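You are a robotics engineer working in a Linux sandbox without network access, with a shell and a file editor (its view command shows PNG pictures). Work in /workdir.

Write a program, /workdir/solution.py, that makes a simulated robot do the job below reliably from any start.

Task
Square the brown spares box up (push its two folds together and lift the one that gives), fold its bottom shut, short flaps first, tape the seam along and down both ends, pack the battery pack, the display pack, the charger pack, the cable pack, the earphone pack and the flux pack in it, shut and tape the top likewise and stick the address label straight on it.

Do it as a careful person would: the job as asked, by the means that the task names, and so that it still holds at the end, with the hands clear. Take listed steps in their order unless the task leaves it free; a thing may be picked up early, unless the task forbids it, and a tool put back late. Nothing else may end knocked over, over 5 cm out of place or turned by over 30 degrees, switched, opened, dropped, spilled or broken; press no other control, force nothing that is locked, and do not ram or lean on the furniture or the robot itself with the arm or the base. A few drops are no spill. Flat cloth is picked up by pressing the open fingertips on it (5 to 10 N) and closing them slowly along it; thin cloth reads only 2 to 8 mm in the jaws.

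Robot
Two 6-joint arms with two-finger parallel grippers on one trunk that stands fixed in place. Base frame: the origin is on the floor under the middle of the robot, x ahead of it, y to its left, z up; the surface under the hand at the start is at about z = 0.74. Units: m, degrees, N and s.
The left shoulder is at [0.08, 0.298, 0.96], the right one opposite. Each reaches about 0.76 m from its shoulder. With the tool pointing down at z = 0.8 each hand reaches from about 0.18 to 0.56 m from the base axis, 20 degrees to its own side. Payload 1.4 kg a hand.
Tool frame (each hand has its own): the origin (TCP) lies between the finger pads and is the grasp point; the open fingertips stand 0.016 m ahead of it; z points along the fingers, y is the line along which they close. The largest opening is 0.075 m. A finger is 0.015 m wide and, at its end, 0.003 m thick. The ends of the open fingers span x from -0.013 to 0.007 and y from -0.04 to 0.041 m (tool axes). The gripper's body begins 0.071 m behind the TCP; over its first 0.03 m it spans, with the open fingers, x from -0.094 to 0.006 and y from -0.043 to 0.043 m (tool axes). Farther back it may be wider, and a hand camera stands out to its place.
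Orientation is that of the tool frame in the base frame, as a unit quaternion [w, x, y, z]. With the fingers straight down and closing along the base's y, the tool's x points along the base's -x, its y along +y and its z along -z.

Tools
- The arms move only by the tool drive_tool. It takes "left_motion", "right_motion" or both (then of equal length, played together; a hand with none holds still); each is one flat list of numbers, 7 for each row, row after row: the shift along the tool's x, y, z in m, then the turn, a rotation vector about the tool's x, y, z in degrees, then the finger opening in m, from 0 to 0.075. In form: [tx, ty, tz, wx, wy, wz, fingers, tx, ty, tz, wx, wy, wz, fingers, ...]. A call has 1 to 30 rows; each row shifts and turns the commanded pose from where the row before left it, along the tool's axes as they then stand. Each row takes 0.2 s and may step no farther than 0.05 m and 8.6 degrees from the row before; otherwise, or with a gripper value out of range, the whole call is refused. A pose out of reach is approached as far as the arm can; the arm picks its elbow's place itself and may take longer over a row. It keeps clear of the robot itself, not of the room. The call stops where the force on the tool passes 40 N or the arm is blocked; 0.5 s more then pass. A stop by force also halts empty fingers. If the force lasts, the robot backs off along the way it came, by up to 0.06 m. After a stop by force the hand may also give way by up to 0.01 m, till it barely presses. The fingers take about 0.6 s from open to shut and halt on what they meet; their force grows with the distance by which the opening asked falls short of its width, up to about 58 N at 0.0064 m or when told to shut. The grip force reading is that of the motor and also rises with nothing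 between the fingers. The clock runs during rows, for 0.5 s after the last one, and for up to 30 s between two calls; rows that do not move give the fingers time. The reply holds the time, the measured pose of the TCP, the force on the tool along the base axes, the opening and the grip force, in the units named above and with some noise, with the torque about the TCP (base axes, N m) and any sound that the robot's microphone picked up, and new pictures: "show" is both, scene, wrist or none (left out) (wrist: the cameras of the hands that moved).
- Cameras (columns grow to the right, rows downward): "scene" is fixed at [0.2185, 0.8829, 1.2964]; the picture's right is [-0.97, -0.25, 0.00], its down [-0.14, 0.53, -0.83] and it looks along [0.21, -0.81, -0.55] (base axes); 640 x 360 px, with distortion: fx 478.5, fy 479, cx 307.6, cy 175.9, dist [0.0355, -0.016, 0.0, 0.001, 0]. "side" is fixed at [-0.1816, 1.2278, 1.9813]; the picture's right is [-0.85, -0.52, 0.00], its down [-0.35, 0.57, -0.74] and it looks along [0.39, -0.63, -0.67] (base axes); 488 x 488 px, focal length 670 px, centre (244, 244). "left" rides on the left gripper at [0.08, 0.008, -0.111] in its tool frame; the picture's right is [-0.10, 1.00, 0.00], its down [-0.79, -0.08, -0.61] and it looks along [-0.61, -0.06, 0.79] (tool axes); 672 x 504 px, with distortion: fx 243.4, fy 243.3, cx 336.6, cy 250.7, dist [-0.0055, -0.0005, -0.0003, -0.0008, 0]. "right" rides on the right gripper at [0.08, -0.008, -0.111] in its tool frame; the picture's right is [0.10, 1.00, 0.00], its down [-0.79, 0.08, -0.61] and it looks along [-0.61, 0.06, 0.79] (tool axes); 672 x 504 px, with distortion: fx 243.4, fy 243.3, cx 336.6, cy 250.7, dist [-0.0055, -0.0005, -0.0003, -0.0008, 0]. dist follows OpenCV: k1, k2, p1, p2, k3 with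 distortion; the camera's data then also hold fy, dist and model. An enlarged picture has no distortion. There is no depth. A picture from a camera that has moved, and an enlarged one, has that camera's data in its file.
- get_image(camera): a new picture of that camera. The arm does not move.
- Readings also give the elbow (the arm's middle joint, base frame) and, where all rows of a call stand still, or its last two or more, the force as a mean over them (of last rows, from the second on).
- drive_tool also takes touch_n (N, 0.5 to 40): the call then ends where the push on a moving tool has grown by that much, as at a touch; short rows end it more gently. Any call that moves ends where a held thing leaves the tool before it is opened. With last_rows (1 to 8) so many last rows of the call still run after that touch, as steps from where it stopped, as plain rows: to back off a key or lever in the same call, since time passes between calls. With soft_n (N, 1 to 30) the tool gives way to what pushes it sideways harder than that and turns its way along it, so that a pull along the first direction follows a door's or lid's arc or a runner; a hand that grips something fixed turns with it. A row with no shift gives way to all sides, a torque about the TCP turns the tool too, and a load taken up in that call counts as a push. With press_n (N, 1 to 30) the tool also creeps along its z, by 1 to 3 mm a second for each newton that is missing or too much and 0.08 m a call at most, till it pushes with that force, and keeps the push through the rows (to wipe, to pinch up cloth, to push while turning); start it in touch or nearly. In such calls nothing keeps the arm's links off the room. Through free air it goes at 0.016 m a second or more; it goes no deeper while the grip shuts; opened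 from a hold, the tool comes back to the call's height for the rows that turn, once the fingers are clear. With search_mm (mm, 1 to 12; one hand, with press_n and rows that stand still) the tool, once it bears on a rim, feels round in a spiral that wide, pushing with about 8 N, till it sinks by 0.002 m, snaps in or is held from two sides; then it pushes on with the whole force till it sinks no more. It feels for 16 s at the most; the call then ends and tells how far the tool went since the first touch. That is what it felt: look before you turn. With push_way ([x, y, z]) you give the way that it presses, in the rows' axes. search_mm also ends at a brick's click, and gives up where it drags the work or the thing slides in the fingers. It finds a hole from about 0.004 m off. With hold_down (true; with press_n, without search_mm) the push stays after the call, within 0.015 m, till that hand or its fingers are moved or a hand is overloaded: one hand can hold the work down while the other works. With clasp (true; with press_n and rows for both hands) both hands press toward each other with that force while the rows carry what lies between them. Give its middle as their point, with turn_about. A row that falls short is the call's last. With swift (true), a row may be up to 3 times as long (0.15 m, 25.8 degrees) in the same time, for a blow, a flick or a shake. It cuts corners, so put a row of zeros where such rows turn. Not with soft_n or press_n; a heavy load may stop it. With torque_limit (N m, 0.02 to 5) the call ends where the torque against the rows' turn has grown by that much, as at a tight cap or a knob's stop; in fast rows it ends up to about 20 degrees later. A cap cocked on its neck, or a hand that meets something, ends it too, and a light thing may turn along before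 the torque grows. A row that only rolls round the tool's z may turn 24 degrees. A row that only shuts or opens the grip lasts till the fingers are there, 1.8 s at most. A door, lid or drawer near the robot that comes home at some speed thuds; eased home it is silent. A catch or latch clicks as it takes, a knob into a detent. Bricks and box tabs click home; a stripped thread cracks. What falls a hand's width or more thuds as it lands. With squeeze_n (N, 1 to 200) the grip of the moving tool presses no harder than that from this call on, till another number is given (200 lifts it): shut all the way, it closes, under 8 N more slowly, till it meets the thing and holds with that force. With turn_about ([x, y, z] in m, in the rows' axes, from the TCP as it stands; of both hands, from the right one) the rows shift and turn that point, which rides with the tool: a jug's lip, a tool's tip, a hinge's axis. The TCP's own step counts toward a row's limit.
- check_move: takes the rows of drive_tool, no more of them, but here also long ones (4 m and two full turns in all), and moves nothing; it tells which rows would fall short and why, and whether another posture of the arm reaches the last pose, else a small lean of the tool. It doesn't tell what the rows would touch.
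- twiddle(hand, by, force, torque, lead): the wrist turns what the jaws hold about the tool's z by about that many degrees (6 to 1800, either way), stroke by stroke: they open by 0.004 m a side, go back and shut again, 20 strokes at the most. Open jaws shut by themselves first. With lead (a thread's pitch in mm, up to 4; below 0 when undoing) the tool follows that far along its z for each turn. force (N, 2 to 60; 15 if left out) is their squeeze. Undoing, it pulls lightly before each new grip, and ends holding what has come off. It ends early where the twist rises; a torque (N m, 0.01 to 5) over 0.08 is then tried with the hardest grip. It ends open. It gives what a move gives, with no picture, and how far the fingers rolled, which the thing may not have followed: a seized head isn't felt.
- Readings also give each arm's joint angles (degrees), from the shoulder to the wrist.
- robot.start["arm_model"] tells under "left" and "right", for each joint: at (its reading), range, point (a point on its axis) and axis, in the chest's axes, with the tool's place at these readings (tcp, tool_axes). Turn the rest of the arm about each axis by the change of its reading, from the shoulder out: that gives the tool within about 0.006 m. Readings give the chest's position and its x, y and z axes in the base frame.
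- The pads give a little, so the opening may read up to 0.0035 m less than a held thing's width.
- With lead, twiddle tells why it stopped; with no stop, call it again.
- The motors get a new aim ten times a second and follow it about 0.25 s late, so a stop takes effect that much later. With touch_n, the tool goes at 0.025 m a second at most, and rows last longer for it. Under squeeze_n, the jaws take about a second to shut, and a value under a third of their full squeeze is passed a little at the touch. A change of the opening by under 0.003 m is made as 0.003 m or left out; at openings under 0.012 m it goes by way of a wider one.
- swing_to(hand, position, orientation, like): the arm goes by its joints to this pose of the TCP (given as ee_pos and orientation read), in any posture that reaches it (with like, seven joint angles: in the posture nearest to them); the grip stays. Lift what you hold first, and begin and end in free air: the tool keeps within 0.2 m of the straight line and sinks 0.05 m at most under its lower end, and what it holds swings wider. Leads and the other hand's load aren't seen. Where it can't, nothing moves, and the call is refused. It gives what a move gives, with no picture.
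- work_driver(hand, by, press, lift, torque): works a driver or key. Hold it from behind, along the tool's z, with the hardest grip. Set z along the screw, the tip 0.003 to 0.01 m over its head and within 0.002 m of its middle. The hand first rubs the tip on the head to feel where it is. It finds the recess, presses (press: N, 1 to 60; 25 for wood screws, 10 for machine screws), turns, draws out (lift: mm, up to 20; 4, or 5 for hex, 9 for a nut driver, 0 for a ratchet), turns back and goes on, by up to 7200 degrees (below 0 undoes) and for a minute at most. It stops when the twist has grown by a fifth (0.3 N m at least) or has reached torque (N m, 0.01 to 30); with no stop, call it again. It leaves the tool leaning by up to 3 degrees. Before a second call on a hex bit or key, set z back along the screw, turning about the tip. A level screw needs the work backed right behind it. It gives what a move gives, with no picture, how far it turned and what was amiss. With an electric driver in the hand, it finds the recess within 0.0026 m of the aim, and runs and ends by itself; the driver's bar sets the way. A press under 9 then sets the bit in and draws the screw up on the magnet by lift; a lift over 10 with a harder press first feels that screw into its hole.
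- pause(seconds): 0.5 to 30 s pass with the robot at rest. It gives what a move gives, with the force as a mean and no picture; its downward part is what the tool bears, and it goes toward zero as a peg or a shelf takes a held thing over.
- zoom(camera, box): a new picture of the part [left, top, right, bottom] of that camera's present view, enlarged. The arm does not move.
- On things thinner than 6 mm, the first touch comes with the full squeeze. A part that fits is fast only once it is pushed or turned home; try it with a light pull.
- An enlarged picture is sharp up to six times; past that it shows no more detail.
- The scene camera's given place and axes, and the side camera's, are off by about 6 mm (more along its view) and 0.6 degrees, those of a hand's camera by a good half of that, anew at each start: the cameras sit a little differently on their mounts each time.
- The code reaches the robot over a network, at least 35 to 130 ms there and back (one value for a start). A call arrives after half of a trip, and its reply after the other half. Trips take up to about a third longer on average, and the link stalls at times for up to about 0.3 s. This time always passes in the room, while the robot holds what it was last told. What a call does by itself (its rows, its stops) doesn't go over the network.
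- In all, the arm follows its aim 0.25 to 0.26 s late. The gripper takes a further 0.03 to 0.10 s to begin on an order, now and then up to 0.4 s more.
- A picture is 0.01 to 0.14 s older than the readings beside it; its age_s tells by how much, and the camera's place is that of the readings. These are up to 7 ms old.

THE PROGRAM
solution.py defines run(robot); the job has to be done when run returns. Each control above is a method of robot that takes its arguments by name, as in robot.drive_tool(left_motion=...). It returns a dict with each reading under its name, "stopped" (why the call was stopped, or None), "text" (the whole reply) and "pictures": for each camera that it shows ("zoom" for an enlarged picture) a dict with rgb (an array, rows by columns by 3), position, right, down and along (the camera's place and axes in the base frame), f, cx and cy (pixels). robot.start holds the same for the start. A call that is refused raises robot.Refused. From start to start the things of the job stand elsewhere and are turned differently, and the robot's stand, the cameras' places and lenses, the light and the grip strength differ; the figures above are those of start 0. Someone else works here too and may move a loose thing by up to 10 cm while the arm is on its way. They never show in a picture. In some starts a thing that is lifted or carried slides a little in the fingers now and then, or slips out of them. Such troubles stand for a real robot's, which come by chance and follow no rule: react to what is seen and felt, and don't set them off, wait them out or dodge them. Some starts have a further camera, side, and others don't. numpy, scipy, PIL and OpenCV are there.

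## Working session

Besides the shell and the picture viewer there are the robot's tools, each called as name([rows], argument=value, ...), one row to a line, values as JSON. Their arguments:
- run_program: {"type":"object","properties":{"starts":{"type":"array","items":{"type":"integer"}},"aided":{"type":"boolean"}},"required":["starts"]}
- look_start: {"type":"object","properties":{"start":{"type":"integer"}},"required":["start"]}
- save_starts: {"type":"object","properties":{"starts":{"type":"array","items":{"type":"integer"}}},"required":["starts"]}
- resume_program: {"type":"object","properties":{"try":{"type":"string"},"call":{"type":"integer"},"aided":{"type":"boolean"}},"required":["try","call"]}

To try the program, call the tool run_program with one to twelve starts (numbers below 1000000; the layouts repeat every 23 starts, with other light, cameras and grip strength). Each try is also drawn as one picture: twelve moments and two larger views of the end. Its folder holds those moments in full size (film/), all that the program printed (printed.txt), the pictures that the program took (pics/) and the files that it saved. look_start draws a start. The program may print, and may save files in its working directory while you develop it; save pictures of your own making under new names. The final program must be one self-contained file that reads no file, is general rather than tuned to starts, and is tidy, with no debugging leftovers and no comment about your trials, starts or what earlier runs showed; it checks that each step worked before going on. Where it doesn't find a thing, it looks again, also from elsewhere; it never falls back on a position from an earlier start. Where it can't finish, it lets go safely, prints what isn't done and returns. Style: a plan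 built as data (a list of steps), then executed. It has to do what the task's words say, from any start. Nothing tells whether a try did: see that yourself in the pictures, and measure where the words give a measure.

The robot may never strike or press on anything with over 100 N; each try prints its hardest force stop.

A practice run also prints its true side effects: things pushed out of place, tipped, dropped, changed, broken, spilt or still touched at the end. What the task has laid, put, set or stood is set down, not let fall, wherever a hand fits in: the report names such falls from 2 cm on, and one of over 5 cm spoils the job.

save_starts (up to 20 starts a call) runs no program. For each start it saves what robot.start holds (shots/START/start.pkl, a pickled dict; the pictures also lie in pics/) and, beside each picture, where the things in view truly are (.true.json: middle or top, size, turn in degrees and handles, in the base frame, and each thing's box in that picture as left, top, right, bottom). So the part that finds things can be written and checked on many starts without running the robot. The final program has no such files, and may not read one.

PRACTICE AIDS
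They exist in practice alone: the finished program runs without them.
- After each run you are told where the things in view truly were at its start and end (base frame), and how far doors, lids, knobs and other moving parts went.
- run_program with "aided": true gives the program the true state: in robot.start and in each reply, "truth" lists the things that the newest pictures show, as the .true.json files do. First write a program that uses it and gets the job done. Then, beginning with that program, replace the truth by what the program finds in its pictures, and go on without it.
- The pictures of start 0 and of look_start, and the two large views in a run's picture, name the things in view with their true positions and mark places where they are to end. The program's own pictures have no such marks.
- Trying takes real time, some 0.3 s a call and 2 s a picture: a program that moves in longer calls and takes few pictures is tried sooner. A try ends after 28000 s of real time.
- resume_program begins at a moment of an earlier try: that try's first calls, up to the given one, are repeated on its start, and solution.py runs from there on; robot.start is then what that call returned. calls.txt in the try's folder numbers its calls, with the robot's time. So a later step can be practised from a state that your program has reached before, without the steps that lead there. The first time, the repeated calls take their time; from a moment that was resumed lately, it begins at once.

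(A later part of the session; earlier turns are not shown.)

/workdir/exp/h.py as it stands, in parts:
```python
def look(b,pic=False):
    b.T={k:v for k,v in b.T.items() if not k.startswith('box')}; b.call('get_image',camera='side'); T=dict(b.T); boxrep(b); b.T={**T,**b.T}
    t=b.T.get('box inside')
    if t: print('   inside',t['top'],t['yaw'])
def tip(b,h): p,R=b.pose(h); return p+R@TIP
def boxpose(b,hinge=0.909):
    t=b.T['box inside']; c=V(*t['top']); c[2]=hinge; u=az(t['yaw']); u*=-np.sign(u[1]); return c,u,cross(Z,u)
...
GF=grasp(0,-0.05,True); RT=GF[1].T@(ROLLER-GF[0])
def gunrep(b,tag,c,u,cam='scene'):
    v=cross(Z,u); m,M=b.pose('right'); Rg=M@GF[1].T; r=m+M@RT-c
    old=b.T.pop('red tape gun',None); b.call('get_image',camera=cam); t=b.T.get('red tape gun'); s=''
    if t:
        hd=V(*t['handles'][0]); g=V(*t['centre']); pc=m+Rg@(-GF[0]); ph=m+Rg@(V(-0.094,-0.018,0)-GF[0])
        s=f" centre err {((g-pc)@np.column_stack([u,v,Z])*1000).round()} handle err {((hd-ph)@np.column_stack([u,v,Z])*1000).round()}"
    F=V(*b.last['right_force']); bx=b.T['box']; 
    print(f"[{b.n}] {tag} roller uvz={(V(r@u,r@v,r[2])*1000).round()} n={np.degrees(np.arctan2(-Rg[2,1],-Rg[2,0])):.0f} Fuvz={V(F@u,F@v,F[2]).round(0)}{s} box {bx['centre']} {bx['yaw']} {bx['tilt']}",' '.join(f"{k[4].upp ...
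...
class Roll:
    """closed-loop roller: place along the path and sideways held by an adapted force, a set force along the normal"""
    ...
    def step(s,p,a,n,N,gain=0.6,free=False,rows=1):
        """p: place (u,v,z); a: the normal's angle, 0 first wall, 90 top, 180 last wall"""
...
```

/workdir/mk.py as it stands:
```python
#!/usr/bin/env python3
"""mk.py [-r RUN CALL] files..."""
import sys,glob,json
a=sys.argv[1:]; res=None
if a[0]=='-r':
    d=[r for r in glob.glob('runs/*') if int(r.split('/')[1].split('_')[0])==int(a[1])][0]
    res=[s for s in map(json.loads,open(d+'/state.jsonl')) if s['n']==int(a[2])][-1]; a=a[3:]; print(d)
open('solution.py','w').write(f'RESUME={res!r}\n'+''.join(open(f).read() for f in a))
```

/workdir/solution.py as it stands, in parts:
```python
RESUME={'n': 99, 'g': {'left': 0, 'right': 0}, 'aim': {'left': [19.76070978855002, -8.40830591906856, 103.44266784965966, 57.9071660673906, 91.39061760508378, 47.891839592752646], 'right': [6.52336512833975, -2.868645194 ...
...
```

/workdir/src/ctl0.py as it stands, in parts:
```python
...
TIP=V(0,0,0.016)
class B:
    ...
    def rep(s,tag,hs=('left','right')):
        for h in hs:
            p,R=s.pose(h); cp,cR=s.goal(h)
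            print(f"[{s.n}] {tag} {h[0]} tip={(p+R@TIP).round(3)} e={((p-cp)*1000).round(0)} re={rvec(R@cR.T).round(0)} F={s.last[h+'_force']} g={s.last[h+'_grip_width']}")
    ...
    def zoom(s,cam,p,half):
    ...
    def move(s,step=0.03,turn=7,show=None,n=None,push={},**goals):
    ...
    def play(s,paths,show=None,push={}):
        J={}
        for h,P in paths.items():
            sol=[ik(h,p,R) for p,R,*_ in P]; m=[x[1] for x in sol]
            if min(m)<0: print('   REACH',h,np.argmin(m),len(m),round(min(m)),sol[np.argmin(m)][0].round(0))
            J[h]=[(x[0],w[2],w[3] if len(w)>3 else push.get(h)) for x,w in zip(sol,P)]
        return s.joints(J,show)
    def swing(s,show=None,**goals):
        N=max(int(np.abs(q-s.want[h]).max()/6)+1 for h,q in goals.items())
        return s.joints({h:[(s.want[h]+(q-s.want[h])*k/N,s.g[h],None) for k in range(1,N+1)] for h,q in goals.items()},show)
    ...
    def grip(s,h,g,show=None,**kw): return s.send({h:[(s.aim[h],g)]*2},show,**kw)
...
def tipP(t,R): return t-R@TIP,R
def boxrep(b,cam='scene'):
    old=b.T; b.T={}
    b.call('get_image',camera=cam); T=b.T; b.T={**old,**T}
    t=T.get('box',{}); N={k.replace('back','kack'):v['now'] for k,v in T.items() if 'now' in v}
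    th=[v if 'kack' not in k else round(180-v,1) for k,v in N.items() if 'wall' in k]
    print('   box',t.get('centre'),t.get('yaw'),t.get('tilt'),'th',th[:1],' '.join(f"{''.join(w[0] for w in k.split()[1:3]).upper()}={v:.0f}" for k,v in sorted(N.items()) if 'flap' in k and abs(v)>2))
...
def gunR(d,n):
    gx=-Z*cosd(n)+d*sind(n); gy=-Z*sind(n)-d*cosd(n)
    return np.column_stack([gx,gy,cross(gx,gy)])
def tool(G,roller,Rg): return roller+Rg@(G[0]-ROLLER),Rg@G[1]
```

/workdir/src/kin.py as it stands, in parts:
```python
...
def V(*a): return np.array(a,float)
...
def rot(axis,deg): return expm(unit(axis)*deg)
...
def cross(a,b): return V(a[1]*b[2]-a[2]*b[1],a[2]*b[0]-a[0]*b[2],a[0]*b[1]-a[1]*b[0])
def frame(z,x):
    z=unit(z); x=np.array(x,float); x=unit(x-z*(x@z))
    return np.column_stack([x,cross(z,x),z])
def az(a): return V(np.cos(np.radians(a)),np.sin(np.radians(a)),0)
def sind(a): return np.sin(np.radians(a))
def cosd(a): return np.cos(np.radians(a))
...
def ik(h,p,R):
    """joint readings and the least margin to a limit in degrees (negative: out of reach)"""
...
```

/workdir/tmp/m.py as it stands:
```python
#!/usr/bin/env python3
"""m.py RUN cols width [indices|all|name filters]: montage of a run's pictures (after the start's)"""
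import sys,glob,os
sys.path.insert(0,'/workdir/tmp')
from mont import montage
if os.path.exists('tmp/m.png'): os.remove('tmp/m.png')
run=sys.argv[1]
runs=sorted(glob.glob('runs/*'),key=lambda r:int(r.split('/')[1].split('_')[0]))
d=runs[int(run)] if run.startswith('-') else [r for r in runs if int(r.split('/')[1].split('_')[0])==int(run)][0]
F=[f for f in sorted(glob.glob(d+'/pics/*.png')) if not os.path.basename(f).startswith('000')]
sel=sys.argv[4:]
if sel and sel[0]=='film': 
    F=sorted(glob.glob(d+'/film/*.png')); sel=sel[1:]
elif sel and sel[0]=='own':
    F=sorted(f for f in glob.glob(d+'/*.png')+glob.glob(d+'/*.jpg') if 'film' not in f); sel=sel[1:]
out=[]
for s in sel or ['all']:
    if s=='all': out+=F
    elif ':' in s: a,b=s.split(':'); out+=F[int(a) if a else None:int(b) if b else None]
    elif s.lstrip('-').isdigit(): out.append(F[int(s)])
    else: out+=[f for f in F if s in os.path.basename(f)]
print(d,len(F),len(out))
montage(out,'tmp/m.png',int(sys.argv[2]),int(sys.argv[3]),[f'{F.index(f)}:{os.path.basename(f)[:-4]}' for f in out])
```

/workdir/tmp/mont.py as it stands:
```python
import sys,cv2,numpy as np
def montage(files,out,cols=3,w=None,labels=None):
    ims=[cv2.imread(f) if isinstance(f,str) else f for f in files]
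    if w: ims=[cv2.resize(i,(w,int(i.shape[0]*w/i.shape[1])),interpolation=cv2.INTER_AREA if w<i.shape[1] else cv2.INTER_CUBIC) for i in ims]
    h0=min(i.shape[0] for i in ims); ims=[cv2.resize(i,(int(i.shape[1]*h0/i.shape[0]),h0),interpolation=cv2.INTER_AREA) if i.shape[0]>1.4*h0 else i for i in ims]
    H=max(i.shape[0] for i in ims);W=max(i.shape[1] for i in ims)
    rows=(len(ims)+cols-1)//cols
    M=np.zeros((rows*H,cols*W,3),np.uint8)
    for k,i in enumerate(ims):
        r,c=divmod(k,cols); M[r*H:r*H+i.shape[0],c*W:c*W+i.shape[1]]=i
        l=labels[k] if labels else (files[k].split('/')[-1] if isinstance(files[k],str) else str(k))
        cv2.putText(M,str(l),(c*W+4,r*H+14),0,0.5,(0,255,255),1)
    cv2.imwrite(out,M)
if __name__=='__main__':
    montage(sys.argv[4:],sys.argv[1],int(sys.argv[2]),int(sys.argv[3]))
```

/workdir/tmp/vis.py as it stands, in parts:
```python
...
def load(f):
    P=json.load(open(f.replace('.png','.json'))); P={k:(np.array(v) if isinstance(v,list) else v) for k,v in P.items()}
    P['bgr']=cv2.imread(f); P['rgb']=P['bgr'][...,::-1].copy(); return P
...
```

resume_program(try="034_start12", call=99, aided=true)

```text
start 12: the program ran to its end; ended at 196 s after 48 calls; force stops 0; side effects: so carton back bottom is still touched; so gun is still touched; picture: runs/039_start12/film.png
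truly, at the start (base frame, m): brown spares box middle [0.317, 0.166, 0.742], turned -85.0 degrees; battery pack middle [0.385, 0.516, 0.751], turned 157.0 degrees; brown spares box inside top [0.275, 0.163, 0.818], turned -85.0 degrees; display pack middle [0.605, 0.454, 0.752], turned -148.0 degrees; charger pack middle [0.411, 0.372, 0.758], turned 83.0 degrees; cable pack middle [0.555, 0.154, 0.754], turned -22.0 degrees; earphone pack middle [0.569, 0.302, 0.755], turned 152.0 degrees; flux pack middle [0.527, 0.069, 0.756], turned 2.0 degrees; address label middle [0.509, -0.354, 0.815], turned -93.0 degrees; brown spares box left bottom flap middle [0.232, 0.194, 0.748], turned to 0.0 degrees (shut 90.0, open 0.0); brown spares box left wall middle [0.314, 0.201, 0.748], turned to 2.0 degrees (shut 90.0, open 0.0); brown spares box front bottom flap middle [0.231, 0.159, 0.742], turned to 0.0 degrees (shut 90.0, open 0.0); brown spares box left top flap middle [0.396, 0.209, 0.748], turned to 0.0 degrees (shut 90.0, open 0.0); label feeder middle [0.535, -0.355, 0.777], turned -93.0 degrees; brown spares box front top flap middle [0.403, 0.174, 0.742], turned to 0.0 degrees (shut 90.0, open 0.0); red tape gun middle [0.489, -0.195, 0.769], turned 7.0 degrees
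truly, at the end (base frame, m): brown spares box middle [0.387, -0.078, 0.864], turned -32.0 degrees; battery pack middle [0.385, 0.516, 0.751], turned 157.0 degrees; brown spares box inside top [0.429, -0.013, 0.906], turned -32.0 degrees; display pack middle [0.605, 0.454, 0.752], turned -148.0 degrees; charger pack middle [0.412, 0.375, 0.758], turned 83.0 degrees; cable pack middle [0.555, 0.154, 0.754], turned -22.0 degrees; earphone pack middle [0.569, 0.302, 0.755], turned 152.0 degrees; flux pack middle [0.527, 0.069, 0.756], turned 2.0 degrees; address label middle [0.509, -0.354, 0.815], turned -93.0 degrees; brown spares box back bottom flap middle [0.453, 0.017, 0.912], turned to 90.4 degrees (shut 90.0, open 0.0); brown spares box back wall middle [0.474, 0.05, 0.864], turned to 91.8 degrees (shut 90.0, open 0.0); red tape gun middle [0.576, -0.1, 1.041], turned 33.0 degrees; brown spares box left bottom flap middle [0.368, 0.025, 0.906], turned to 93.8 degrees (shut 90.0, open 0.0); brown spares box front bottom flap middle [0.403, -0.052, 0.936], turned to 51.1 degrees (shut 90.0, open 0.0); brown spares box right bottom flap middle [0.493, -0.053, 0.906], turned to 92.6 degrees (shut 90.0, open 0.0); brown spares box left wall middle [0.336, 0.046, 0.864], turned to 88.2 degrees (shut 90.0, open 0.0)
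truly, parts that move: brown spares box left bottom flap turns from 90 (shut) to 0 (open) degrees: 0 at the start, 0 to 93.9 on the way, 93.8 at the end; brown spares box left wall turns from 90 (shut) to 0 (open) degrees: 2 at the start, 2 to 88.2 on the way, 88.2 at the end; brown spares box front bottom flap turns from 90 (shut) to 0 (open) degrees: 0 at the start, -0.6 to 90.4 on the way, 51.1 at the end; brown spares box left top flap turns from 90 (shut) to 0 (open) degrees: 0 at the start, 0 to 1.2 on the way, 1.2 at the end; brown spares box front top flap turns from 90 (shut) to 0 (open) degrees: 0 at the start, 0 to 0 on the way, 0 at the end; brown spares box back bottom flap turns from 90 (shut) to 0 (open) degrees: -1.2 at the start, -1.2 to 90.4 on the way, 90.4 at the end; brown spares box back wall turns from 90 (shut) to 0 (open) degrees: 92.1 at the start, 91.8 to 92.6 on the way, 91.8 at the end; brown spares box right bottom flap turns from 90 (shut) to 0 (open) degrees: 92.7 at the start, 92.6 to 92.7 on the way, 92.6 at the end
7, 1.3] g=0.0
[110] 40 l tip=[0.445 0.025 0.96 ] e=[ 0.  2. -3.] re=[ 0.  0. -0.] F=[3.8, 4.2, 5.4] g=0.0
[110] 40 r tip=[ 0.398 -0.05   0.949] e=[ 1. -2. -4.] re=[-0. -0. -0.] F=[-10.0, -8.0, 2.6] g=0.0
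   box [0.39, -0.074, 0.864] -32.0 90 th [87.5] FB=45 KB=42 LB=94 RB=93
   inside [0.431, -0.009, 0.906] -32.0
[113] 90 l tip=[0.449 0.019 0.926] e=[19. 20.  8.] re=[ 1. -3.  6.] F=[0.8, 6.2, 10.9] g=0.0
[113] 90 r tip=[ 0.403 -0.044  0.916] e=[-1. -6. -1.] re=[-0.  2. -1.] F=[3.0, -3.0, 14.8] g=0.0
   box [0.387, -0.079, 0.864] -32.0 90 th [87.5] FB=90 KB=74 LB=94 RB=93
   inside [0.428, -0.015, 0.906] -32.0
[117] open l tip=[0.457 0.036 0.926] e=[11. 21.  0.] re=[ 2. -1.  5.] F=[-0.8, 6.3, 7.1] g=0.0433
[117] open r tip=[ 0.4   -0.049  0.916] e=[ -4. -10.  -1.] re=[-1.  3. -2.] F=[2.1, -3.4, 13.6] g=0.0
[120] hold l tip=[0.453 0.049 0.911] e=[ -4.  12. -15.] re=[1. 2. 2.] F=[5.1, -1.7, 16.8] g=0.0437
[120] hold r tip=[ 0.404 -0.041  0.988] e=[-0. -2.  1.] re=[-0. -1.  0.] F=[-5.8, -2.5, -2.1] g=0.0
   box [0.388, -0.077, 0.864] -32.0 90 th [88.0] FB=51 KB=90 LB=94 RB=93
   inside [0.429, -0.012, 0.906] -32.0
[128] grip r tip=[ 0.348 -0.244  0.741] e=[-3. -0. -1.] re=[-0.  0. -0.] F=[1.0, 1.7, 4.1] g=0.0217
[132] near roller uvz=[134.  -5. -66.] n=3 Fuvz=[ 5.  3. -5.] centre err [-1.  5. -1.] handle err [-6. -6. -3.] box [0.388, -0.077, 0.864] -32.0 90 B=90 F=51
133 a=0 n=0 at=[135.  -4. -65.] e=10,4 N=0.0 T=0.0 S=0.0 Fn=6 Ft=-0
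134 a=0 n=0 at=[135.  -0. -57.] e=2,0 N=0.0 T=1.1 S=-0.3 Fn=5 Ft=-1
135 a=0 n=0 at=[130.   0. -57.] e=2,-0 N=0.0 T=1.4 S=-0.6 Fn=5 Ft=0
136 a=0 n=0 at=[122.   2. -56.] e=1,-2 N=2.0 T=1.7 S=-0.9 Fn=7 Ft=-1
137 a=0 n=0 at=[119.  -1. -55.] e=0,1 N=4.0 T=1.7 S=-0.9 Fn=8 Ft=-1
138 a=0 n=0 at=[117.  -1. -55.] e=-0,1 N=5.0 T=1.7 S=-0.9 Fn=8 Ft=-1
139 a=0 n=0 at=[117.   1. -45.] e=-5,-1 N=5.0 T=3.7 S=-0.9 Fn=7 Ft=-2
140 a=0 n=0 at=[117.   0. -41.] e=-4,-0 N=5.0 T=2.9 S=-0.3 Fn=6 Ft=-4
141 a=0 n=0 at=[117.   0. -40.] e=0,-0 N=5.0 T=2.3 S=0.2 Fn=5 Ft=-5
142 a=0 n=0 at=[117.   0. -34.] e=-1,-0 N=5.0 T=2.4 S=0.1 Fn=5 Ft=-4
143 a=0 n=0 at=[117.   0. -31.] e=1,-0 N=5.0 T=2.2 S=0.2 Fn=6 Ft=-3
144 a=0 n=0 at=[117.   0. -25.] e=-0,-0 N=5.0 T=2.4 S=0.1 Fn=5 Ft=-5
145 a=0 n=0 at=[117.  -0. -20.] e=0,0 N=5.0 T=2.4 S=0.0 Fn=5 Ft=-4
146 a=0 n=0 at=[117.  -0. -15.] e=-0,0 N=5.0 T=2.5 S=-0.0 Fn=4 Ft=-4
[147]  roller uvz=[117.  -0. -15.] n=1 Fuvz=[ 4. -1. -7.] centre err [ 2.  4. -0.] handle err [-4. -7. -2.] box [0.387, -0.078, 0.864] -32.0 90 B=90 F=51
```

```bash
cd /workdir && cat > tmp/hm.py <<'E'
exec(open('/workdir/src/kin.py').read()); RESUME=None; exec(open('/workdir/src/ctl0.py').read()); exec(open('/workdir/exp/h.py').read())
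from scipy.spatial import cKDTree
def grid(*r): return np.stack(np.meshgrid(*[np.linspace(a,b,max(2,int((b-a)/4)+1)) for a,b in r]),-1).reshape(-1,len(r))
def hand(g=0):
    P=[]
    for z in np.arange(-65,16.1,3):
        x0=np.interp(z,[-65,-53,-46,-35,0,16],[-92,-92,-66,-49,-21,-9]); t=np.interp(z,[-65,-55,-15,16],[25,25,8,3])
        for s in(1,-1):
            for x,y in grid((x0,7),(0,t)): P.append((x,s*(y+g*500),z))
    P+=list(grid((-94,7),(-43,43),(-87,-65)))+list(grid((-92,-72),(-15,15),(-110,-87)))
    P+=[p for p in grid((-73,-15),(-29,29),(-200,-87)) if np.hypot(p[0]+44,p[1])<=29]
    P+=list(grid((-15,80),(-10,10),(-128,-118)))+list(grid((75,103),(-20,20),(-138,-108)))
    return np.array(P)/1000
def cloud(p,R,g=0,*_): return p+hand(g)@R.T
def gap(A,B): return cKDTree(A).query(B)[0].min()*1000
E
cat > tmp/k4.py <<'E'
exec(open('tmp/hm.py').read())
c=V(0.43,-0.01,0.915); u=az(-35); v=cross(Z,u)
for tl,tr,lean,du in((45,25,0.4,0),(52,32,0.3,0.02),(50,30,0.6,0),(50,35,0.6,0),(55,30,0.7,0),(50,25,0.9,0),(45,30,0.9,0),(50,35,0.8,0)):
    RL=frame(u*sind(tl)-Z*cosd(tl),-u); RR=frame(-u*sind(tr)-Z*cosd(tr)+lean*v,-v)
    r=tipP(c-0.035*v+du*u,RR)
    print(tl,tr,lean,du,round(gap(cloud(*tipP(c+0.005*v,RL),0),cloud(*r))),round(gap(cloud(*tipP(c,RL),0.05),cloud(*r))),round(ik('right',*r)[1]),round(ik('right',*tipP(c-0.1*v+0.1*Z,RR))[1]),round(ik('left',*tipP(c+0.1*v+0.1*Z,RL))[1]), 'cam h',round((cloud(*r)[-200:,2].min()-0.915)*1000))
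E
python3 tmp/k4.py
```

```text
45 25 0.4 0 0 0 24 4 54 cam h 73
52 32 0.3 0.02 31 14 3 -10 66 cam h 80
50 30 0.6 0 9 1 38 15 63 cam h 50
50 35 0.6 0 19 1 35 12 63 cam h 48
55 30 0.7 0 20 1 45 22 72 cam h 41
50 25 0.9 0 11 0 49 36 63 cam h 24
45 30 0.9 0 11 0 45 34 54 cam h 24
50 35 0.8 0 23 1 42 25 63 cam h 31
```

```bash
cd /workdir && cat runs/039_start12/calls.txt | sed -n 100,110p | tr '\n' ';'; head -c 900 runs/039_start12/printed.txt; cat > exp/e25.py <<'E'
def run(robot):
    b=B(robot)
    c,u,v=boxpose(b,0.913)
    RL=frame(u*sind(50)-Z*cosd(50),-u); RR=frame(-u*sind(30)-Z*cosd(30)+0.6*v,-v)
    def F(s,phi,r,f=0,out=0):
        nrm=s*v*cosd(phi)+Z*sind(phi)
        t=c+s*v*(0.075-r*sind(phi))+Z*r*cosd(phi)+(0.004+out)*nrm+(-0.01 if s>0 else 0.015)*u
        k=np.interp(phi,[0,30,60],[1,1,0])
        return (*tipP(t,RL if s>0 else RR),0,(TIP,f*(-nrm+0.25*k*s*u-0.15*k*Z)))
    b.move(left=F(1,0,0.11,out=0.025)[:3],right=F(-1,0,0.11,out=0.025)[:3])
    b.move(left=F(1,0,0.064,out=0.02)[:3],right=F(-1,0,0.054,out=0.02)[:3],step=0.015); b.rep('pre')
    for ph in((0,5,10,17,25,32,40),(48,56,64,72,80,86,90)):
        f=lambda p: np.interp(p,[0,25,90],[1,7,8])
        b.play(dict(left=[F(1,p,np.interp(p,[0,90],[0.064,0.066]),f(p)) for p in ph],right=[F(-1,p,np.interp(p,[0,90],[0.054,0.05]),f(p)*1.2) for p in ph])); b.rep(ph[-1]); look(b)
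    b.zoom('left',c,0.1)
    t=tip(b,'left'); t[2]=0.917
    b.move(left=(*tipP(t-0.008*v,RL),0.046),n=4,push=dict(left=(TIP,-7*Z))); b.rep('open'); t=tip(b,'left')
    b.move(left=(*tipP(t,RL),0.046),n=3,push=dict(left=(TIP,-24*Z)))
    b.move(right=F(-1,90,0.05)[:3],n=2); b.move(right=F(-1,90,0.05,out=0.07)[:3]); b.rep('hold'); look(b); b.zoom('left',c,0.1)
    c,u,v=boxpose(b,0.915); H='right'; d=-u
    t=b.T['red tape gun']; g=V(*t['centre']); Rg=rot(Z,t['yaw']); p,R=g+Rg@GF[0],Rg@GF[1]
    b.move(right=(V(0.34,-0.16,1.0),frame(-Z+0.4*X,-X),0.05))
    q=ik(H,p+0.1*Z,R)[0]; b.swing(right=q); b.move(right=(p+0.03*Z,R)); b.move(right=(p-0.002*Z,R),step=0.008); b.grip(H,0); b.rep('grip',[H])
    b.load[H]=(4.8,V(0.08,0,0))
    b.move(right=(p+0.14*Z,R))
    P=lambda s,z,n: (*tool(GF,c+s*u+z*Z,gunR(d,n)),0)
    b.swing(right=ik(H,*P(0.19,0.0,0)[:2])[0]); b.move(right=P(0.145,-0.055,0),step=0.015); gunrep(b,'near',c,u)
    r=Roll(b,c,u)
    for s in (0.14,0.135,0.13): r.step((s,0,-0.055),0,0,0,free=True)
    for N in (2,5,8): r.step((0.12,0,-0.055),0,0,N,gain=0)
    r.T+=1
    for z in np.arange(-0.05,-0.014,0.005): r.step((0.12,0,z),0,0,8)
    gunrep(b,'',c,u)
E
./mk.py -r 39 107 src/kin.py src/ctl0.py exp/h.py exp/e25.py
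```

```text
100 140.2 s drive_tool;101 141.5 s drive_tool;102 143.1 s drive_tool;103 146.0 s drive_tool;104 147.5 s drive_tool;105 148.9 s drive_tool;106 149.2 s get_image;107 149.3 s get_image;108 152.6 s drive_tool;109 154.0 s drive_tool;110 156.2 s drive_tool;[103] moved l tip=[0.337 0.053 0.886] e=[-1.  2. -0.] re=[ 0.  0. -0.] F=[-3.7, 5.1, -1.4] g=0.0
[103] moved r tip=[ 0.522 -0.081  0.886] e=[ 0.  0. -0.] re=[-0.  0.  0.] F=[-0.2, -2.0, -0.8] g=0.0
   box [0.384, -0.075, 0.864] -34.0 90 th [87.4] LB=94 RB=93
   inside [0.428, -0.012, 0.906] -34.0
[109] pre l tip=[0.476 0.076 0.974] e=[-3.  3.  1.] re=[0. 1. 0.] F=[1.1, 1.2, 2.0] g=0.0
[109] pre r tip=[ 0.368 -0.093  0.968] e=[-1. -2. -1.] re=[-0.  0. -0.] F=[3.9, 0.7, 1.3] g=0.0
[110] 40 l tip=[0.445 0.025 0.96 ] e=[ 0.  2. -3.] re=[ 0.  0. -0.] F=[3.8, 4.2, 5.4] g=0.0
[110] 40 r tip=[ 0.398 -0.05   0.949] e=[ 1. -2. -4.] re=[-0. -0. -0.] F=[-10.0, -8.0, 2.6] g=0.0
   box [0.39, -0.074, 0.864] -32.0 90 th [87.5] FB=45 KB=42 LB=94 RB=93
   inside [0.431, -0.009, 0.906] -32.0
[113] 90 l tip=[0.449 0.019 0.926] e=[19. 20.  8.] re=[ 1. -3.  6.] F=[0.8, 6.2, 10.9] g=0.0
[113] 90 r tip=[ 0.403runs/039_start12
```

resume_program(try="039_start12", call=107, aided=true)

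```text
start 12: the program crashed; ended at 165 s after 16 calls; force stops 0; side effects: so carton left is still touched; so carton left bottom is still touched; picture: runs/040_start12/film.png
truly, at the start (base frame, m): brown spares box middle [0.317, 0.166, 0.742], turned -85.0 degrees; battery pack middle [0.385, 0.516, 0.751], turned 157.0 degrees; brown spares box inside top [0.275, 0.163, 0.818], turned -85.0 degrees; display pack middle [0.605, 0.454, 0.752], turned -148.0 degrees; charger pack middle [0.411, 0.372, 0.758], turned 83.0 degrees; cable pack middle [0.555, 0.154, 0.754], turned -22.0 degrees; earphone pack middle [0.569, 0.302, 0.755], turned 152.0 degrees; flux pack middle [0.527, 0.069, 0.756], turned 2.0 degrees; address label middle [0.509, -0.354, 0.815], turned -93.0 degrees; brown spares box left bottom flap middle [0.232, 0.194, 0.748], turned to 0.0 degrees (shut 90.0, open 0.0); brown spares box left wall middle [0.314, 0.201, 0.748], turned to 2.0 degrees (shut 90.0, open 0.0); brown spares box front bottom flap middle [0.231, 0.159, 0.742], turned to 0.0 degrees (shut 90.0, open 0.0); brown spares box left top flap middle [0.396, 0.209, 0.748], turned to 0.0 degrees (shut 90.0, open 0.0); label feeder middle [0.535, -0.355, 0.777], turned -93.0 degrees; brown spares box front top flap middle [0.403, 0.174, 0.742], turned to 0.0 degrees (shut 90.0, open 0.0); red tape gun middle [0.489, -0.195, 0.769], turned 7.0 degrees
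truly, at the end (base frame, m): brown spares box middle [0.255, 0.035, 0.866], turned -31.0 degrees; battery pack middle [0.385, 0.516, 0.751], turned 157.0 degrees; display pack middle [0.605, 0.454, 0.752], turned -148.0 degrees; charger pack middle [0.412, 0.375, 0.758], turned 83.0 degrees; cable pack middle [0.558, 0.198, 0.754], turned -9.0 degrees; earphone pack middle [0.569, 0.302, 0.755], turned 152.0 degrees; flux pack middle [0.539, 0.143, 0.756], turned -9.0 degrees; address label middle [0.509, -0.354, 0.815], turned -93.0 degrees; brown spares box left top flap middle [0.206, 0.157, 0.779], turned to 1.2 degrees (shut 90.0, open 0.0); brown spares box back top flap middle [0.34, 0.161, 0.784], turned to 6.7 degrees (shut 90.0, open 0.0); brown spares box left bottom flap middle [0.215, 0.148, 0.873], turned to 150.0 degrees (shut 90.0, open 0.0); brown spares box left wall middle [0.2, 0.158, 0.861], turned to 89.0 degrees (shut 90.0, open 0.0); brown spares box front top flap middle [0.261, 0.034, 0.78], turned to -0.4 degrees (shut 90.0, open 0.0); brown spares box back wall middle [0.336, 0.165, 0.87], turned to 91.0 degrees (shut 90.0, open 0.0); brown spares box right wall middle [0.391, 0.042, 0.875], turned to 89.0 degrees (shut 90.0, open 0.0); brown spares box right bottom flap middle [0.356, 0.063, 0.915], turned to 92.6 degrees (shut 90.0, open 0.0)
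truly, parts that move: brown spares box left bottom flap turns from 90 (shut) to 0 (open) degrees: 0 at the start, 0 to 150 on the way, 150 at the end; brown spares box left wall turns from 90 (shut) to 0 (open) degrees: 2 at the start, 2 to 89 on the way, 89 at the end; brown spares box front bottom flap turns from 90 (shut) to 0 (open) degrees: 0 at the start, -0.6 to 7 on the way, 1.7 at the end; brown spares box left top flap turns from 90 (shut) to 0 (open) degrees: 0 at the start, 0 to 1.2 on the way, 1.2 at the end; brown spares box front top flap turns from 90 (shut) to 0 (open) degrees: 0 at the start, -0.4 to 0 on the way, -0.4 at the end; brown spares box back bottom flap turns from 90 (shut) to 0 (open) degrees: -1.2 at the start, -1.2 to 26.1 on the way, 26.1 at the end; brown spares box back wall turns from 90 (shut) to 0 (open) degrees: 92.1 at the start, 91 to 92.6 on the way, 91 at the end; brown spares box right bottom flap turns from 90 (shut) to 0 (open) degrees: 92.7 at the start, 92.6 to 92.7 on the way, 92.6 at the end
[109] pre l tip=[0.474 0.078 0.979] e=[-1.  2.  2.] re=[-0. -0.  0.] F=[-0.3, -0.4, 1.2] g=0.0
[109] pre r tip=[ 0.385 -0.103  0.963] e=[-0. -1. -4.] re=[-0.  0. -0.] F=[1.2, -1.5, 1.2] g=0.0
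[110] 40 l tip=[0.412 0.01  0.939] e=[-27. -13. -25.] re=[ 0.  6. -4.] F=[-0.4, 0.4, 1.4] g=0.0
[110] 40 r tip=[ 0.429 -0.049  0.938] e=[ 13.   8. -17.] re=[-1. -4.  1.] F=[-5.2, -1.7, -0.9] g=0.0
   box [0.432, -0.045, 0.873] -15.0 94 th [87.4] KB=26 LB=94 RB=93
   inside [0.452, 0.032, 0.91] -15.0
[113] 90 l tip=[0.398 0.021 0.876] e=[-25.  19. -39.] re=[6. 7. 0.] F=[0.2, 2.2, 5.6] g=0.0
[113] 90 r tip=[ 0.436 -0.052  0.9  ] e=[  9. -10. -17.] re=[-4. -2. -0.] F=[1.5, -2.8, 9.2] g=0.0
   box [0.436, -0.035, 0.864] -14.0 90 th [87.4] FB=7 KB=26 LB=125 RB=93
   inside [0.455, 0.04, 0.906] -14.0
[117] open l tip=[0.375 0.04  0.881] e=[-18.  24. -34.] re=[6. 6. 1.] F=[3.0, -1.4, -0.1] g=0.046
[117] open r tip=[ 0.426 -0.059  0.882] e=[ -0. -16. -34.] re=[-6.  1. -1.] F=[-0.9, -0.9, 1.8] g=0.0
[120] hold l tip=[0.263 0.131 0.785] e=[-105.   86.  -91.] re=[21. 26. -1.] F=[1.5, -3.4, 7.9] g=0.046
[120] hold r tip=[ 0.426 -0.043  0.98 ] e=[-0. -2. -7.] re=[-0.  1. -0.] F=[-5.0, -1.2, -3.5] g=0.0
   box [0.255, 0.035, 0.866] -31.0 88 th [89.0] KT=7 LB=150 RB=93
   inside [0.291, 0.101, 0.91] -31.0
Traceback (most recent call last):
  File "solution.py", line 253, in run
    t=b.T['red tape gun']; g=V(*t['centre']); Rg=rot(Z,t['yaw']); p,R=g+Rg@GF[0],Rg@GF[1]
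      ~~~^^^^^^^^^^^^^^^^
KeyError: 'red tape gun'
```

```bash
cd /workdir && python3 tmp/m.py 40 3 520 film 1:7
```

```text
runs/040_start12 12 6
```

View /workdir/tmp/m.png

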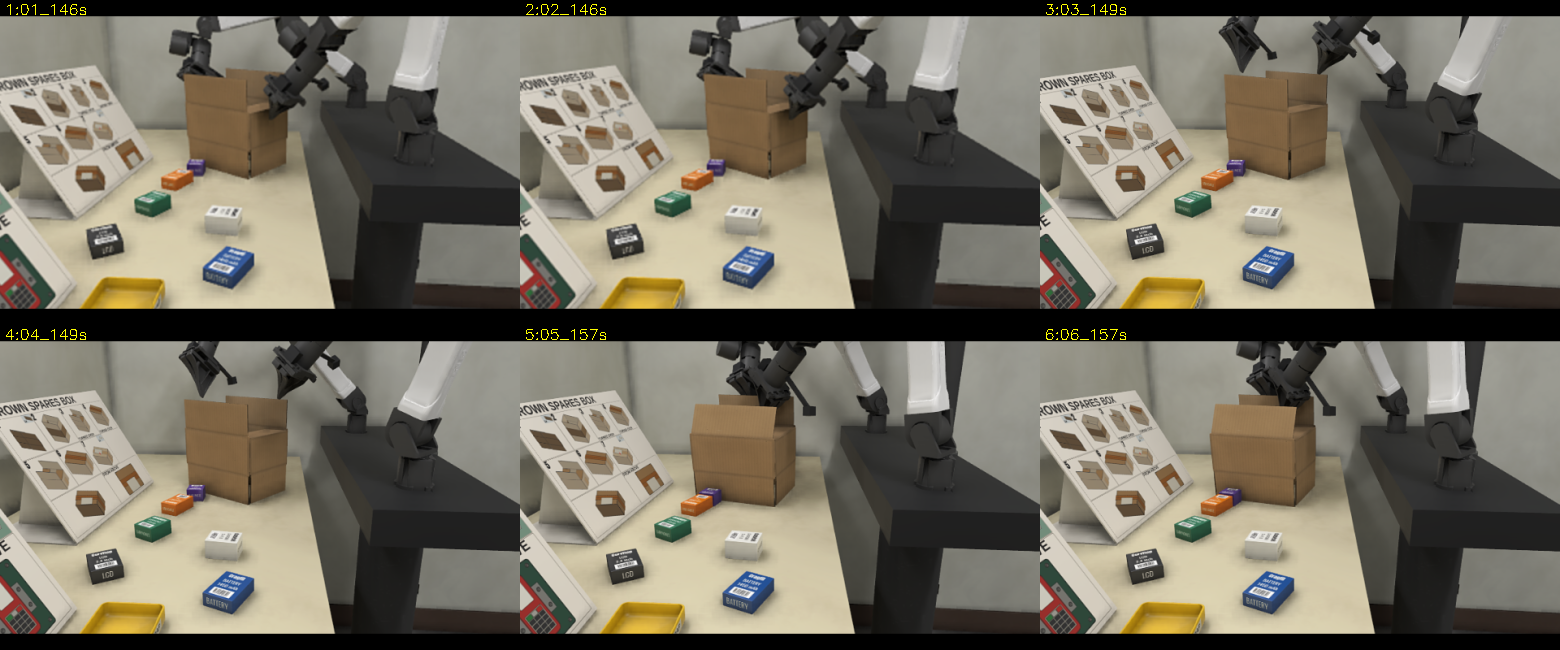

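```bash
cd /workdir && cat >> exp/h.py <<'E'
def longF(c,u,s,phi,f=0,out=0,r=0.05,a=28,g=0.05):
    v=cross(Z,u); nrm=s*v*cosd(phi)+Z*sind(phi); k=np.interp(phi,[0,30,60],[1,1,0])
    t=c+s*v*(0.075-r*sind(phi))+Z*r*cosd(phi)+(0.003+out)*nrm+(-0.012 if s>0 else 0.018)*u
    F=f*(-nrm+0.17*k*s*u-0.2*k*Z)
    if s<0: return (*tipP(t,frame(-u*sind(28)-Z*cosd(28)+0.75*v,-v)),0,(TIP,F))
    R=rot(u,-a)@frame(u*sind(48)-Z*cosd(48),-u); o=V(0,np.sign(R[:,1]@v)*g/2,0.016)
    return t-R@o,R,g,(o,F)
E
cat > tmp/k4.py <<'E'
exec(open('tmp/hm.py').read())
for top in(0.915,0.845):
  c=V(0.43,-0.01,top); u=az(-35); v=cross(Z,u)
  for phi,a,out in((0,28,0.02),(30,28,0),(60,28,0),(75,28,0),(90,28,0),(90,14,0),(90,0,0)):
    L=longF(c,u,1,phi,a=a,out=out); R=longF(c,u,-1,phi,out=out); A=cloud(*L); Bc=cloud(*R)
    fl=lambda s:np.array([c+x/1000*u+s*v*(0.075-r/1000*sind(phi))+Z*r/1000*cosd(phi) for x,r in grid((-110,110),(0,75))])
    print(phi,a,'hands',round(gap(A,Bc)),'L-near',round(gap(A,fl(-1))),'R-far',round(gap(Bc,fl(1))),'ik',round(ik('left',*L[:2])[1]),round(ik('right',*R[:2])[1]),ik('left',*L[:2])[0].round(), round((A[-300:,2].min()-top)*1000))
E
python3 tmp/k4.py
```

```text
0 28 hands 144 L-near 124 R-far 154 ik 57 35 [ 19.  13. 103.  17.  59.  10.] 58
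30 28 hands 61 L-near 41 R-far 83 ik 62 37 [ 25.  10. 108.  13.  64.  15.] 53
60 28 hands 35 L-near 10 R-far 36 ik 63 41 [ 28.  11. 112.   8.  67.  17.] 36
75 28 hands 31 L-near 19 R-far 23 ik 61 43 [ 29.  12. 114.   5.  67.  18.] 24
90 28 hands 31 L-near 22 R-far 19 ik 60 46 [ 30.  13. 115.   2.  68.  18.] 11
90 14 hands 26 L-near 10 R-far 19 ik 61 46 [ 36.  12. 114.   5.  81.  11.] 10
90 0 hands 22 L-near 1 R-far 19 ik 61 46 [ 42.  12. 114.   6.  95.   4.] 9
0 28 hands 144 L-near 124 R-far 154 ik 57 46 [ 19.  18. 114.   2.  59.  10.] 58
30 28 hands 61 L-near 41 R-far 83 ik 57 47 [ 25.  16. 118.  -3.  64.  15.] 53
60 28 hands 35 L-near 10 R-far 36 ik 55 47 [ 28.  18. 120.  -8.  67.  17.] 36
75 28 hands 31 L-near 19 R-far 23 ik 53 48 [ 29.  19. 122. -11.  67.  18.] 24
90 28 hands 31 L-near 22 R-far 19 ik 52 48 [ 30.  21. 123. -14.  68.  18.] 11
90 14 hands 26 L-near 10 R-far 19 ik 53 48 [ 36.  20. 122. -11.  81.  11.] 10
90 0 hands 22 L-near 1 R-far 19 ik 54 48 [ 42.  20. 121. -10.  95.   4.] 9
```

```bash
cd /workdir && cat > exp/e25.py <<'E'
def run(robot):
    b=B(robot); gun=b.T['red tape gun']
    c,u,v=boxpose(b,0.913); F=lambda *a,**k: longF(c,u,*a,**k)
    b.move(left=F(1,0,out=0.02,r=0.11)[:3],right=F(-1,0,out=0.02,r=0.11)[:3])
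    b.move(left=F(1,0,out=0.02)[:3],right=F(-1,0,out=0.02)[:3],step=0.015); b.rep('pre')
    for ph in((0,0,5,10,17,25,32),(40,48,56,64,72,80,86,90)):
        f=lambda p: np.interp(p,[0,30,60,90],[1,7,8.5,9.5])
        b.play(dict(left=[F(1,p,f(p)) for p in ph],right=[F(-1,min(p*1.1,90),f(p)*1.05) for p in ph])); b.rep(ph[-1]); boxrep(b)
    b.play(dict(left=[F(1,90,10,a=a) for a in(21,14,7,0)])); b.rep('level'); boxrep(b)
    p,R,g,_=F(1,90,a=0); t=tip(b,'left')
    b.move(left=tipP(t,R),n=3,push=dict(left=(TIP,-24*Z)))
    b.move(right=F(-1,90)[:3],n=2); b.move(right=F(-1,90,out=0.07)[:3]); b.rep('hold'); look(b); b.zoom('left',c,0.1)
    c,u,v=boxpose(b,0.915); H='right'; d=-u
    t=gun; g=V(*t['centre']); Rg=rot(Z,t['yaw']); p,R=g+Rg@GF[0],Rg@GF[1]
    b.move(right=(V(0.34,-0.16,1.0),frame(-Z+0.4*X,-X),0.05))
    q=ik(H,p+0.1*Z,R)[0]; b.swing(right=q); b.move(right=(p+0.03*Z,R)); b.move(right=(p-0.002*Z,R),step=0.008); b.grip(H,0); b.rep('grip',[H])
    b.load[H]=(4.8,V(0.08,0,0))
    b.move(right=(p+0.14*Z,R))
    P=lambda s,z,n: (*tool(GF,c+s*u+z*Z,gunR(d,n)),0)
    b.swing(right=ik(H,*P(0.19,0.0,0)[:2])[0]); b.move(right=P(0.145,-0.055,0),step=0.015); gunrep(b,'near',c,u)
    r=Roll(b,c,u)
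    for s in (0.14,0.135,0.13): r.step((s,0,-0.055),0,0,0,free=True)
    for N in (2,5,8): r.step((0.12,0,-0.055),0,0,N,gain=0)
    r.T+=1
    for z in np.arange(-0.05,-0.014,0.005): r.step((0.12,0,z),0,0,8)
    gunrep(b,'',c,u)
E
./mk.py -r 39 107 src/kin.py src/ctl0.py exp/h.py exp/e25.py
```

```text
runs/039_start12
```

resume_program(try="039_start12", call=107, aided=true)

```text
start 12: the program crashed; ended at 149 s after 0 calls; force stops 0; side effects: none; picture: runs/041_start12/film.png
truly, at the start (base frame, m): brown spares box middle [0.317, 0.166, 0.742], turned -85.0 degrees; battery pack middle [0.385, 0.516, 0.751], turned 157.0 degrees; brown spares box inside top [0.275, 0.163, 0.818], turned -85.0 degrees; display pack middle [0.605, 0.454, 0.752], turned -148.0 degrees; charger pack middle [0.411, 0.372, 0.758], turned 83.0 degrees; cable pack middle [0.555, 0.154, 0.754], turned -22.0 degrees; earphone pack middle [0.569, 0.302, 0.755], turned 152.0 degrees; flux pack middle [0.527, 0.069, 0.756], turned 2.0 degrees; address label middle [0.509, -0.354, 0.815], turned -93.0 degrees; brown spares box left bottom flap middle [0.232, 0.194, 0.748], turned to 0.0 degrees (shut 90.0, open 0.0); brown spares box left wall middle [0.314, 0.201, 0.748], turned to 2.0 degrees (shut 90.0, open 0.0); brown spares box front bottom flap middle [0.231, 0.159, 0.742], turned to 0.0 degrees (shut 90.0, open 0.0); brown spares box left top flap middle [0.396, 0.209, 0.748], turned to 0.0 degrees (shut 90.0, open 0.0); label feeder middle [0.535, -0.355, 0.777], turned -93.0 degrees; brown spares box front top flap middle [0.403, 0.174, 0.742], turned to 0.0 degrees (shut 90.0, open 0.0); red tape gun middle [0.489, -0.195, 0.769], turned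 7.0 degrees
truly, at the end (base frame, m): brown spares box middle [0.384, -0.075, 0.864], turned -34.0 degrees; battery pack middle [0.385, 0.516, 0.751], turned 157.0 degrees; brown spares box inside top [0.428, -0.012, 0.906], turned -34.0 degrees; display pack middle [0.605, 0.454, 0.752], turned -148.0 degrees; charger pack middle [0.412, 0.375, 0.758], turned 83.0 degrees; cable pack middle [0.555, 0.154, 0.754], turned -22.0 degrees; earphone pack middle [0.569, 0.302, 0.755], turned 152.0 degrees; flux pack middle [0.527, 0.069, 0.756], turned 2.0 degrees; address label middle [0.509, -0.354, 0.815], turned -93.0 degrees; brown spares box right bottom flap middle [0.492, -0.054, 0.907], turned to 92.6 degrees (shut 90.0, open 0.0); brown spares box left bottom flap middle [0.369, 0.027, 0.906], turned to 93.8 degrees (shut 90.0, open 0.0); brown spares box right wall middle [0.523, -0.077, 0.864], turned to 87.4 degrees (shut 90.0, open 0.0); brown spares box left wall middle [0.338, 0.049, 0.864], turned to 87.4 degrees (shut 90.0, open 0.0); brown spares box front bottom flap middle [0.384, -0.076, 0.95], turned to -0.6 degrees (shut 90.0, open 0.0); brown spares box back bottom flap middle [0.477, 0.048, 0.95], turned to -1.1 degrees (shut 90.0, open 0.0); brown spares box back wall middle [0.476, 0.048, 0.864], turned to 92.6 degrees (shut 90.0, open 0.0)
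truly, parts that move: brown spares box left bottom flap turns from 90 (shut) to 0 (open) degrees: 0 at the start, 0 to 93.8 on the way, 93.8 at the end; brown spares box left wall turns from 90 (shut) to 0 (open) degrees: 2 at the start, 2 to 87.4 on the way, 87.4 at the end; brown spares box front bottom flap turns from 90 (shut) to 0 (open) degrees: 0 at the start, -0.6 to 0 on the way, -0.6 at the end; brown spares box left top flap turns from 90 (shut) to 0 (open) degrees: 0 at the start, 0 to 0 on the way, 0 at the end; brown spares box front top flap turns from 90 (shut) to 0 (open) degrees: 0 at the start, 0 to 0 on the way, 0 at the end; brown spares box right bottom flap turns from 90 (shut) to 0 (open) degrees: 92.6 at the start, 92.6 to 92.6 on the way, 92.6 at the end; brown spares box right wall turns from 90 (shut) to 0 (open) degrees: 87.4 at the start, 87.4 to 87.4 on the way, 87.4 at the end; brown spares box back bottom flap turns from 90 (shut) to 0 (open) degrees: -1.1 at the start, -1.1 to -1.1 on the way, -1.1 at the end
Traceback (most recent call last):
  File "solution.py", line 241, in run
    b=B(robot); gun=b.T['red tape gun']
                    ~~~^^^^^^^^^^^^^^^^
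KeyError: 'red tape gun'
```

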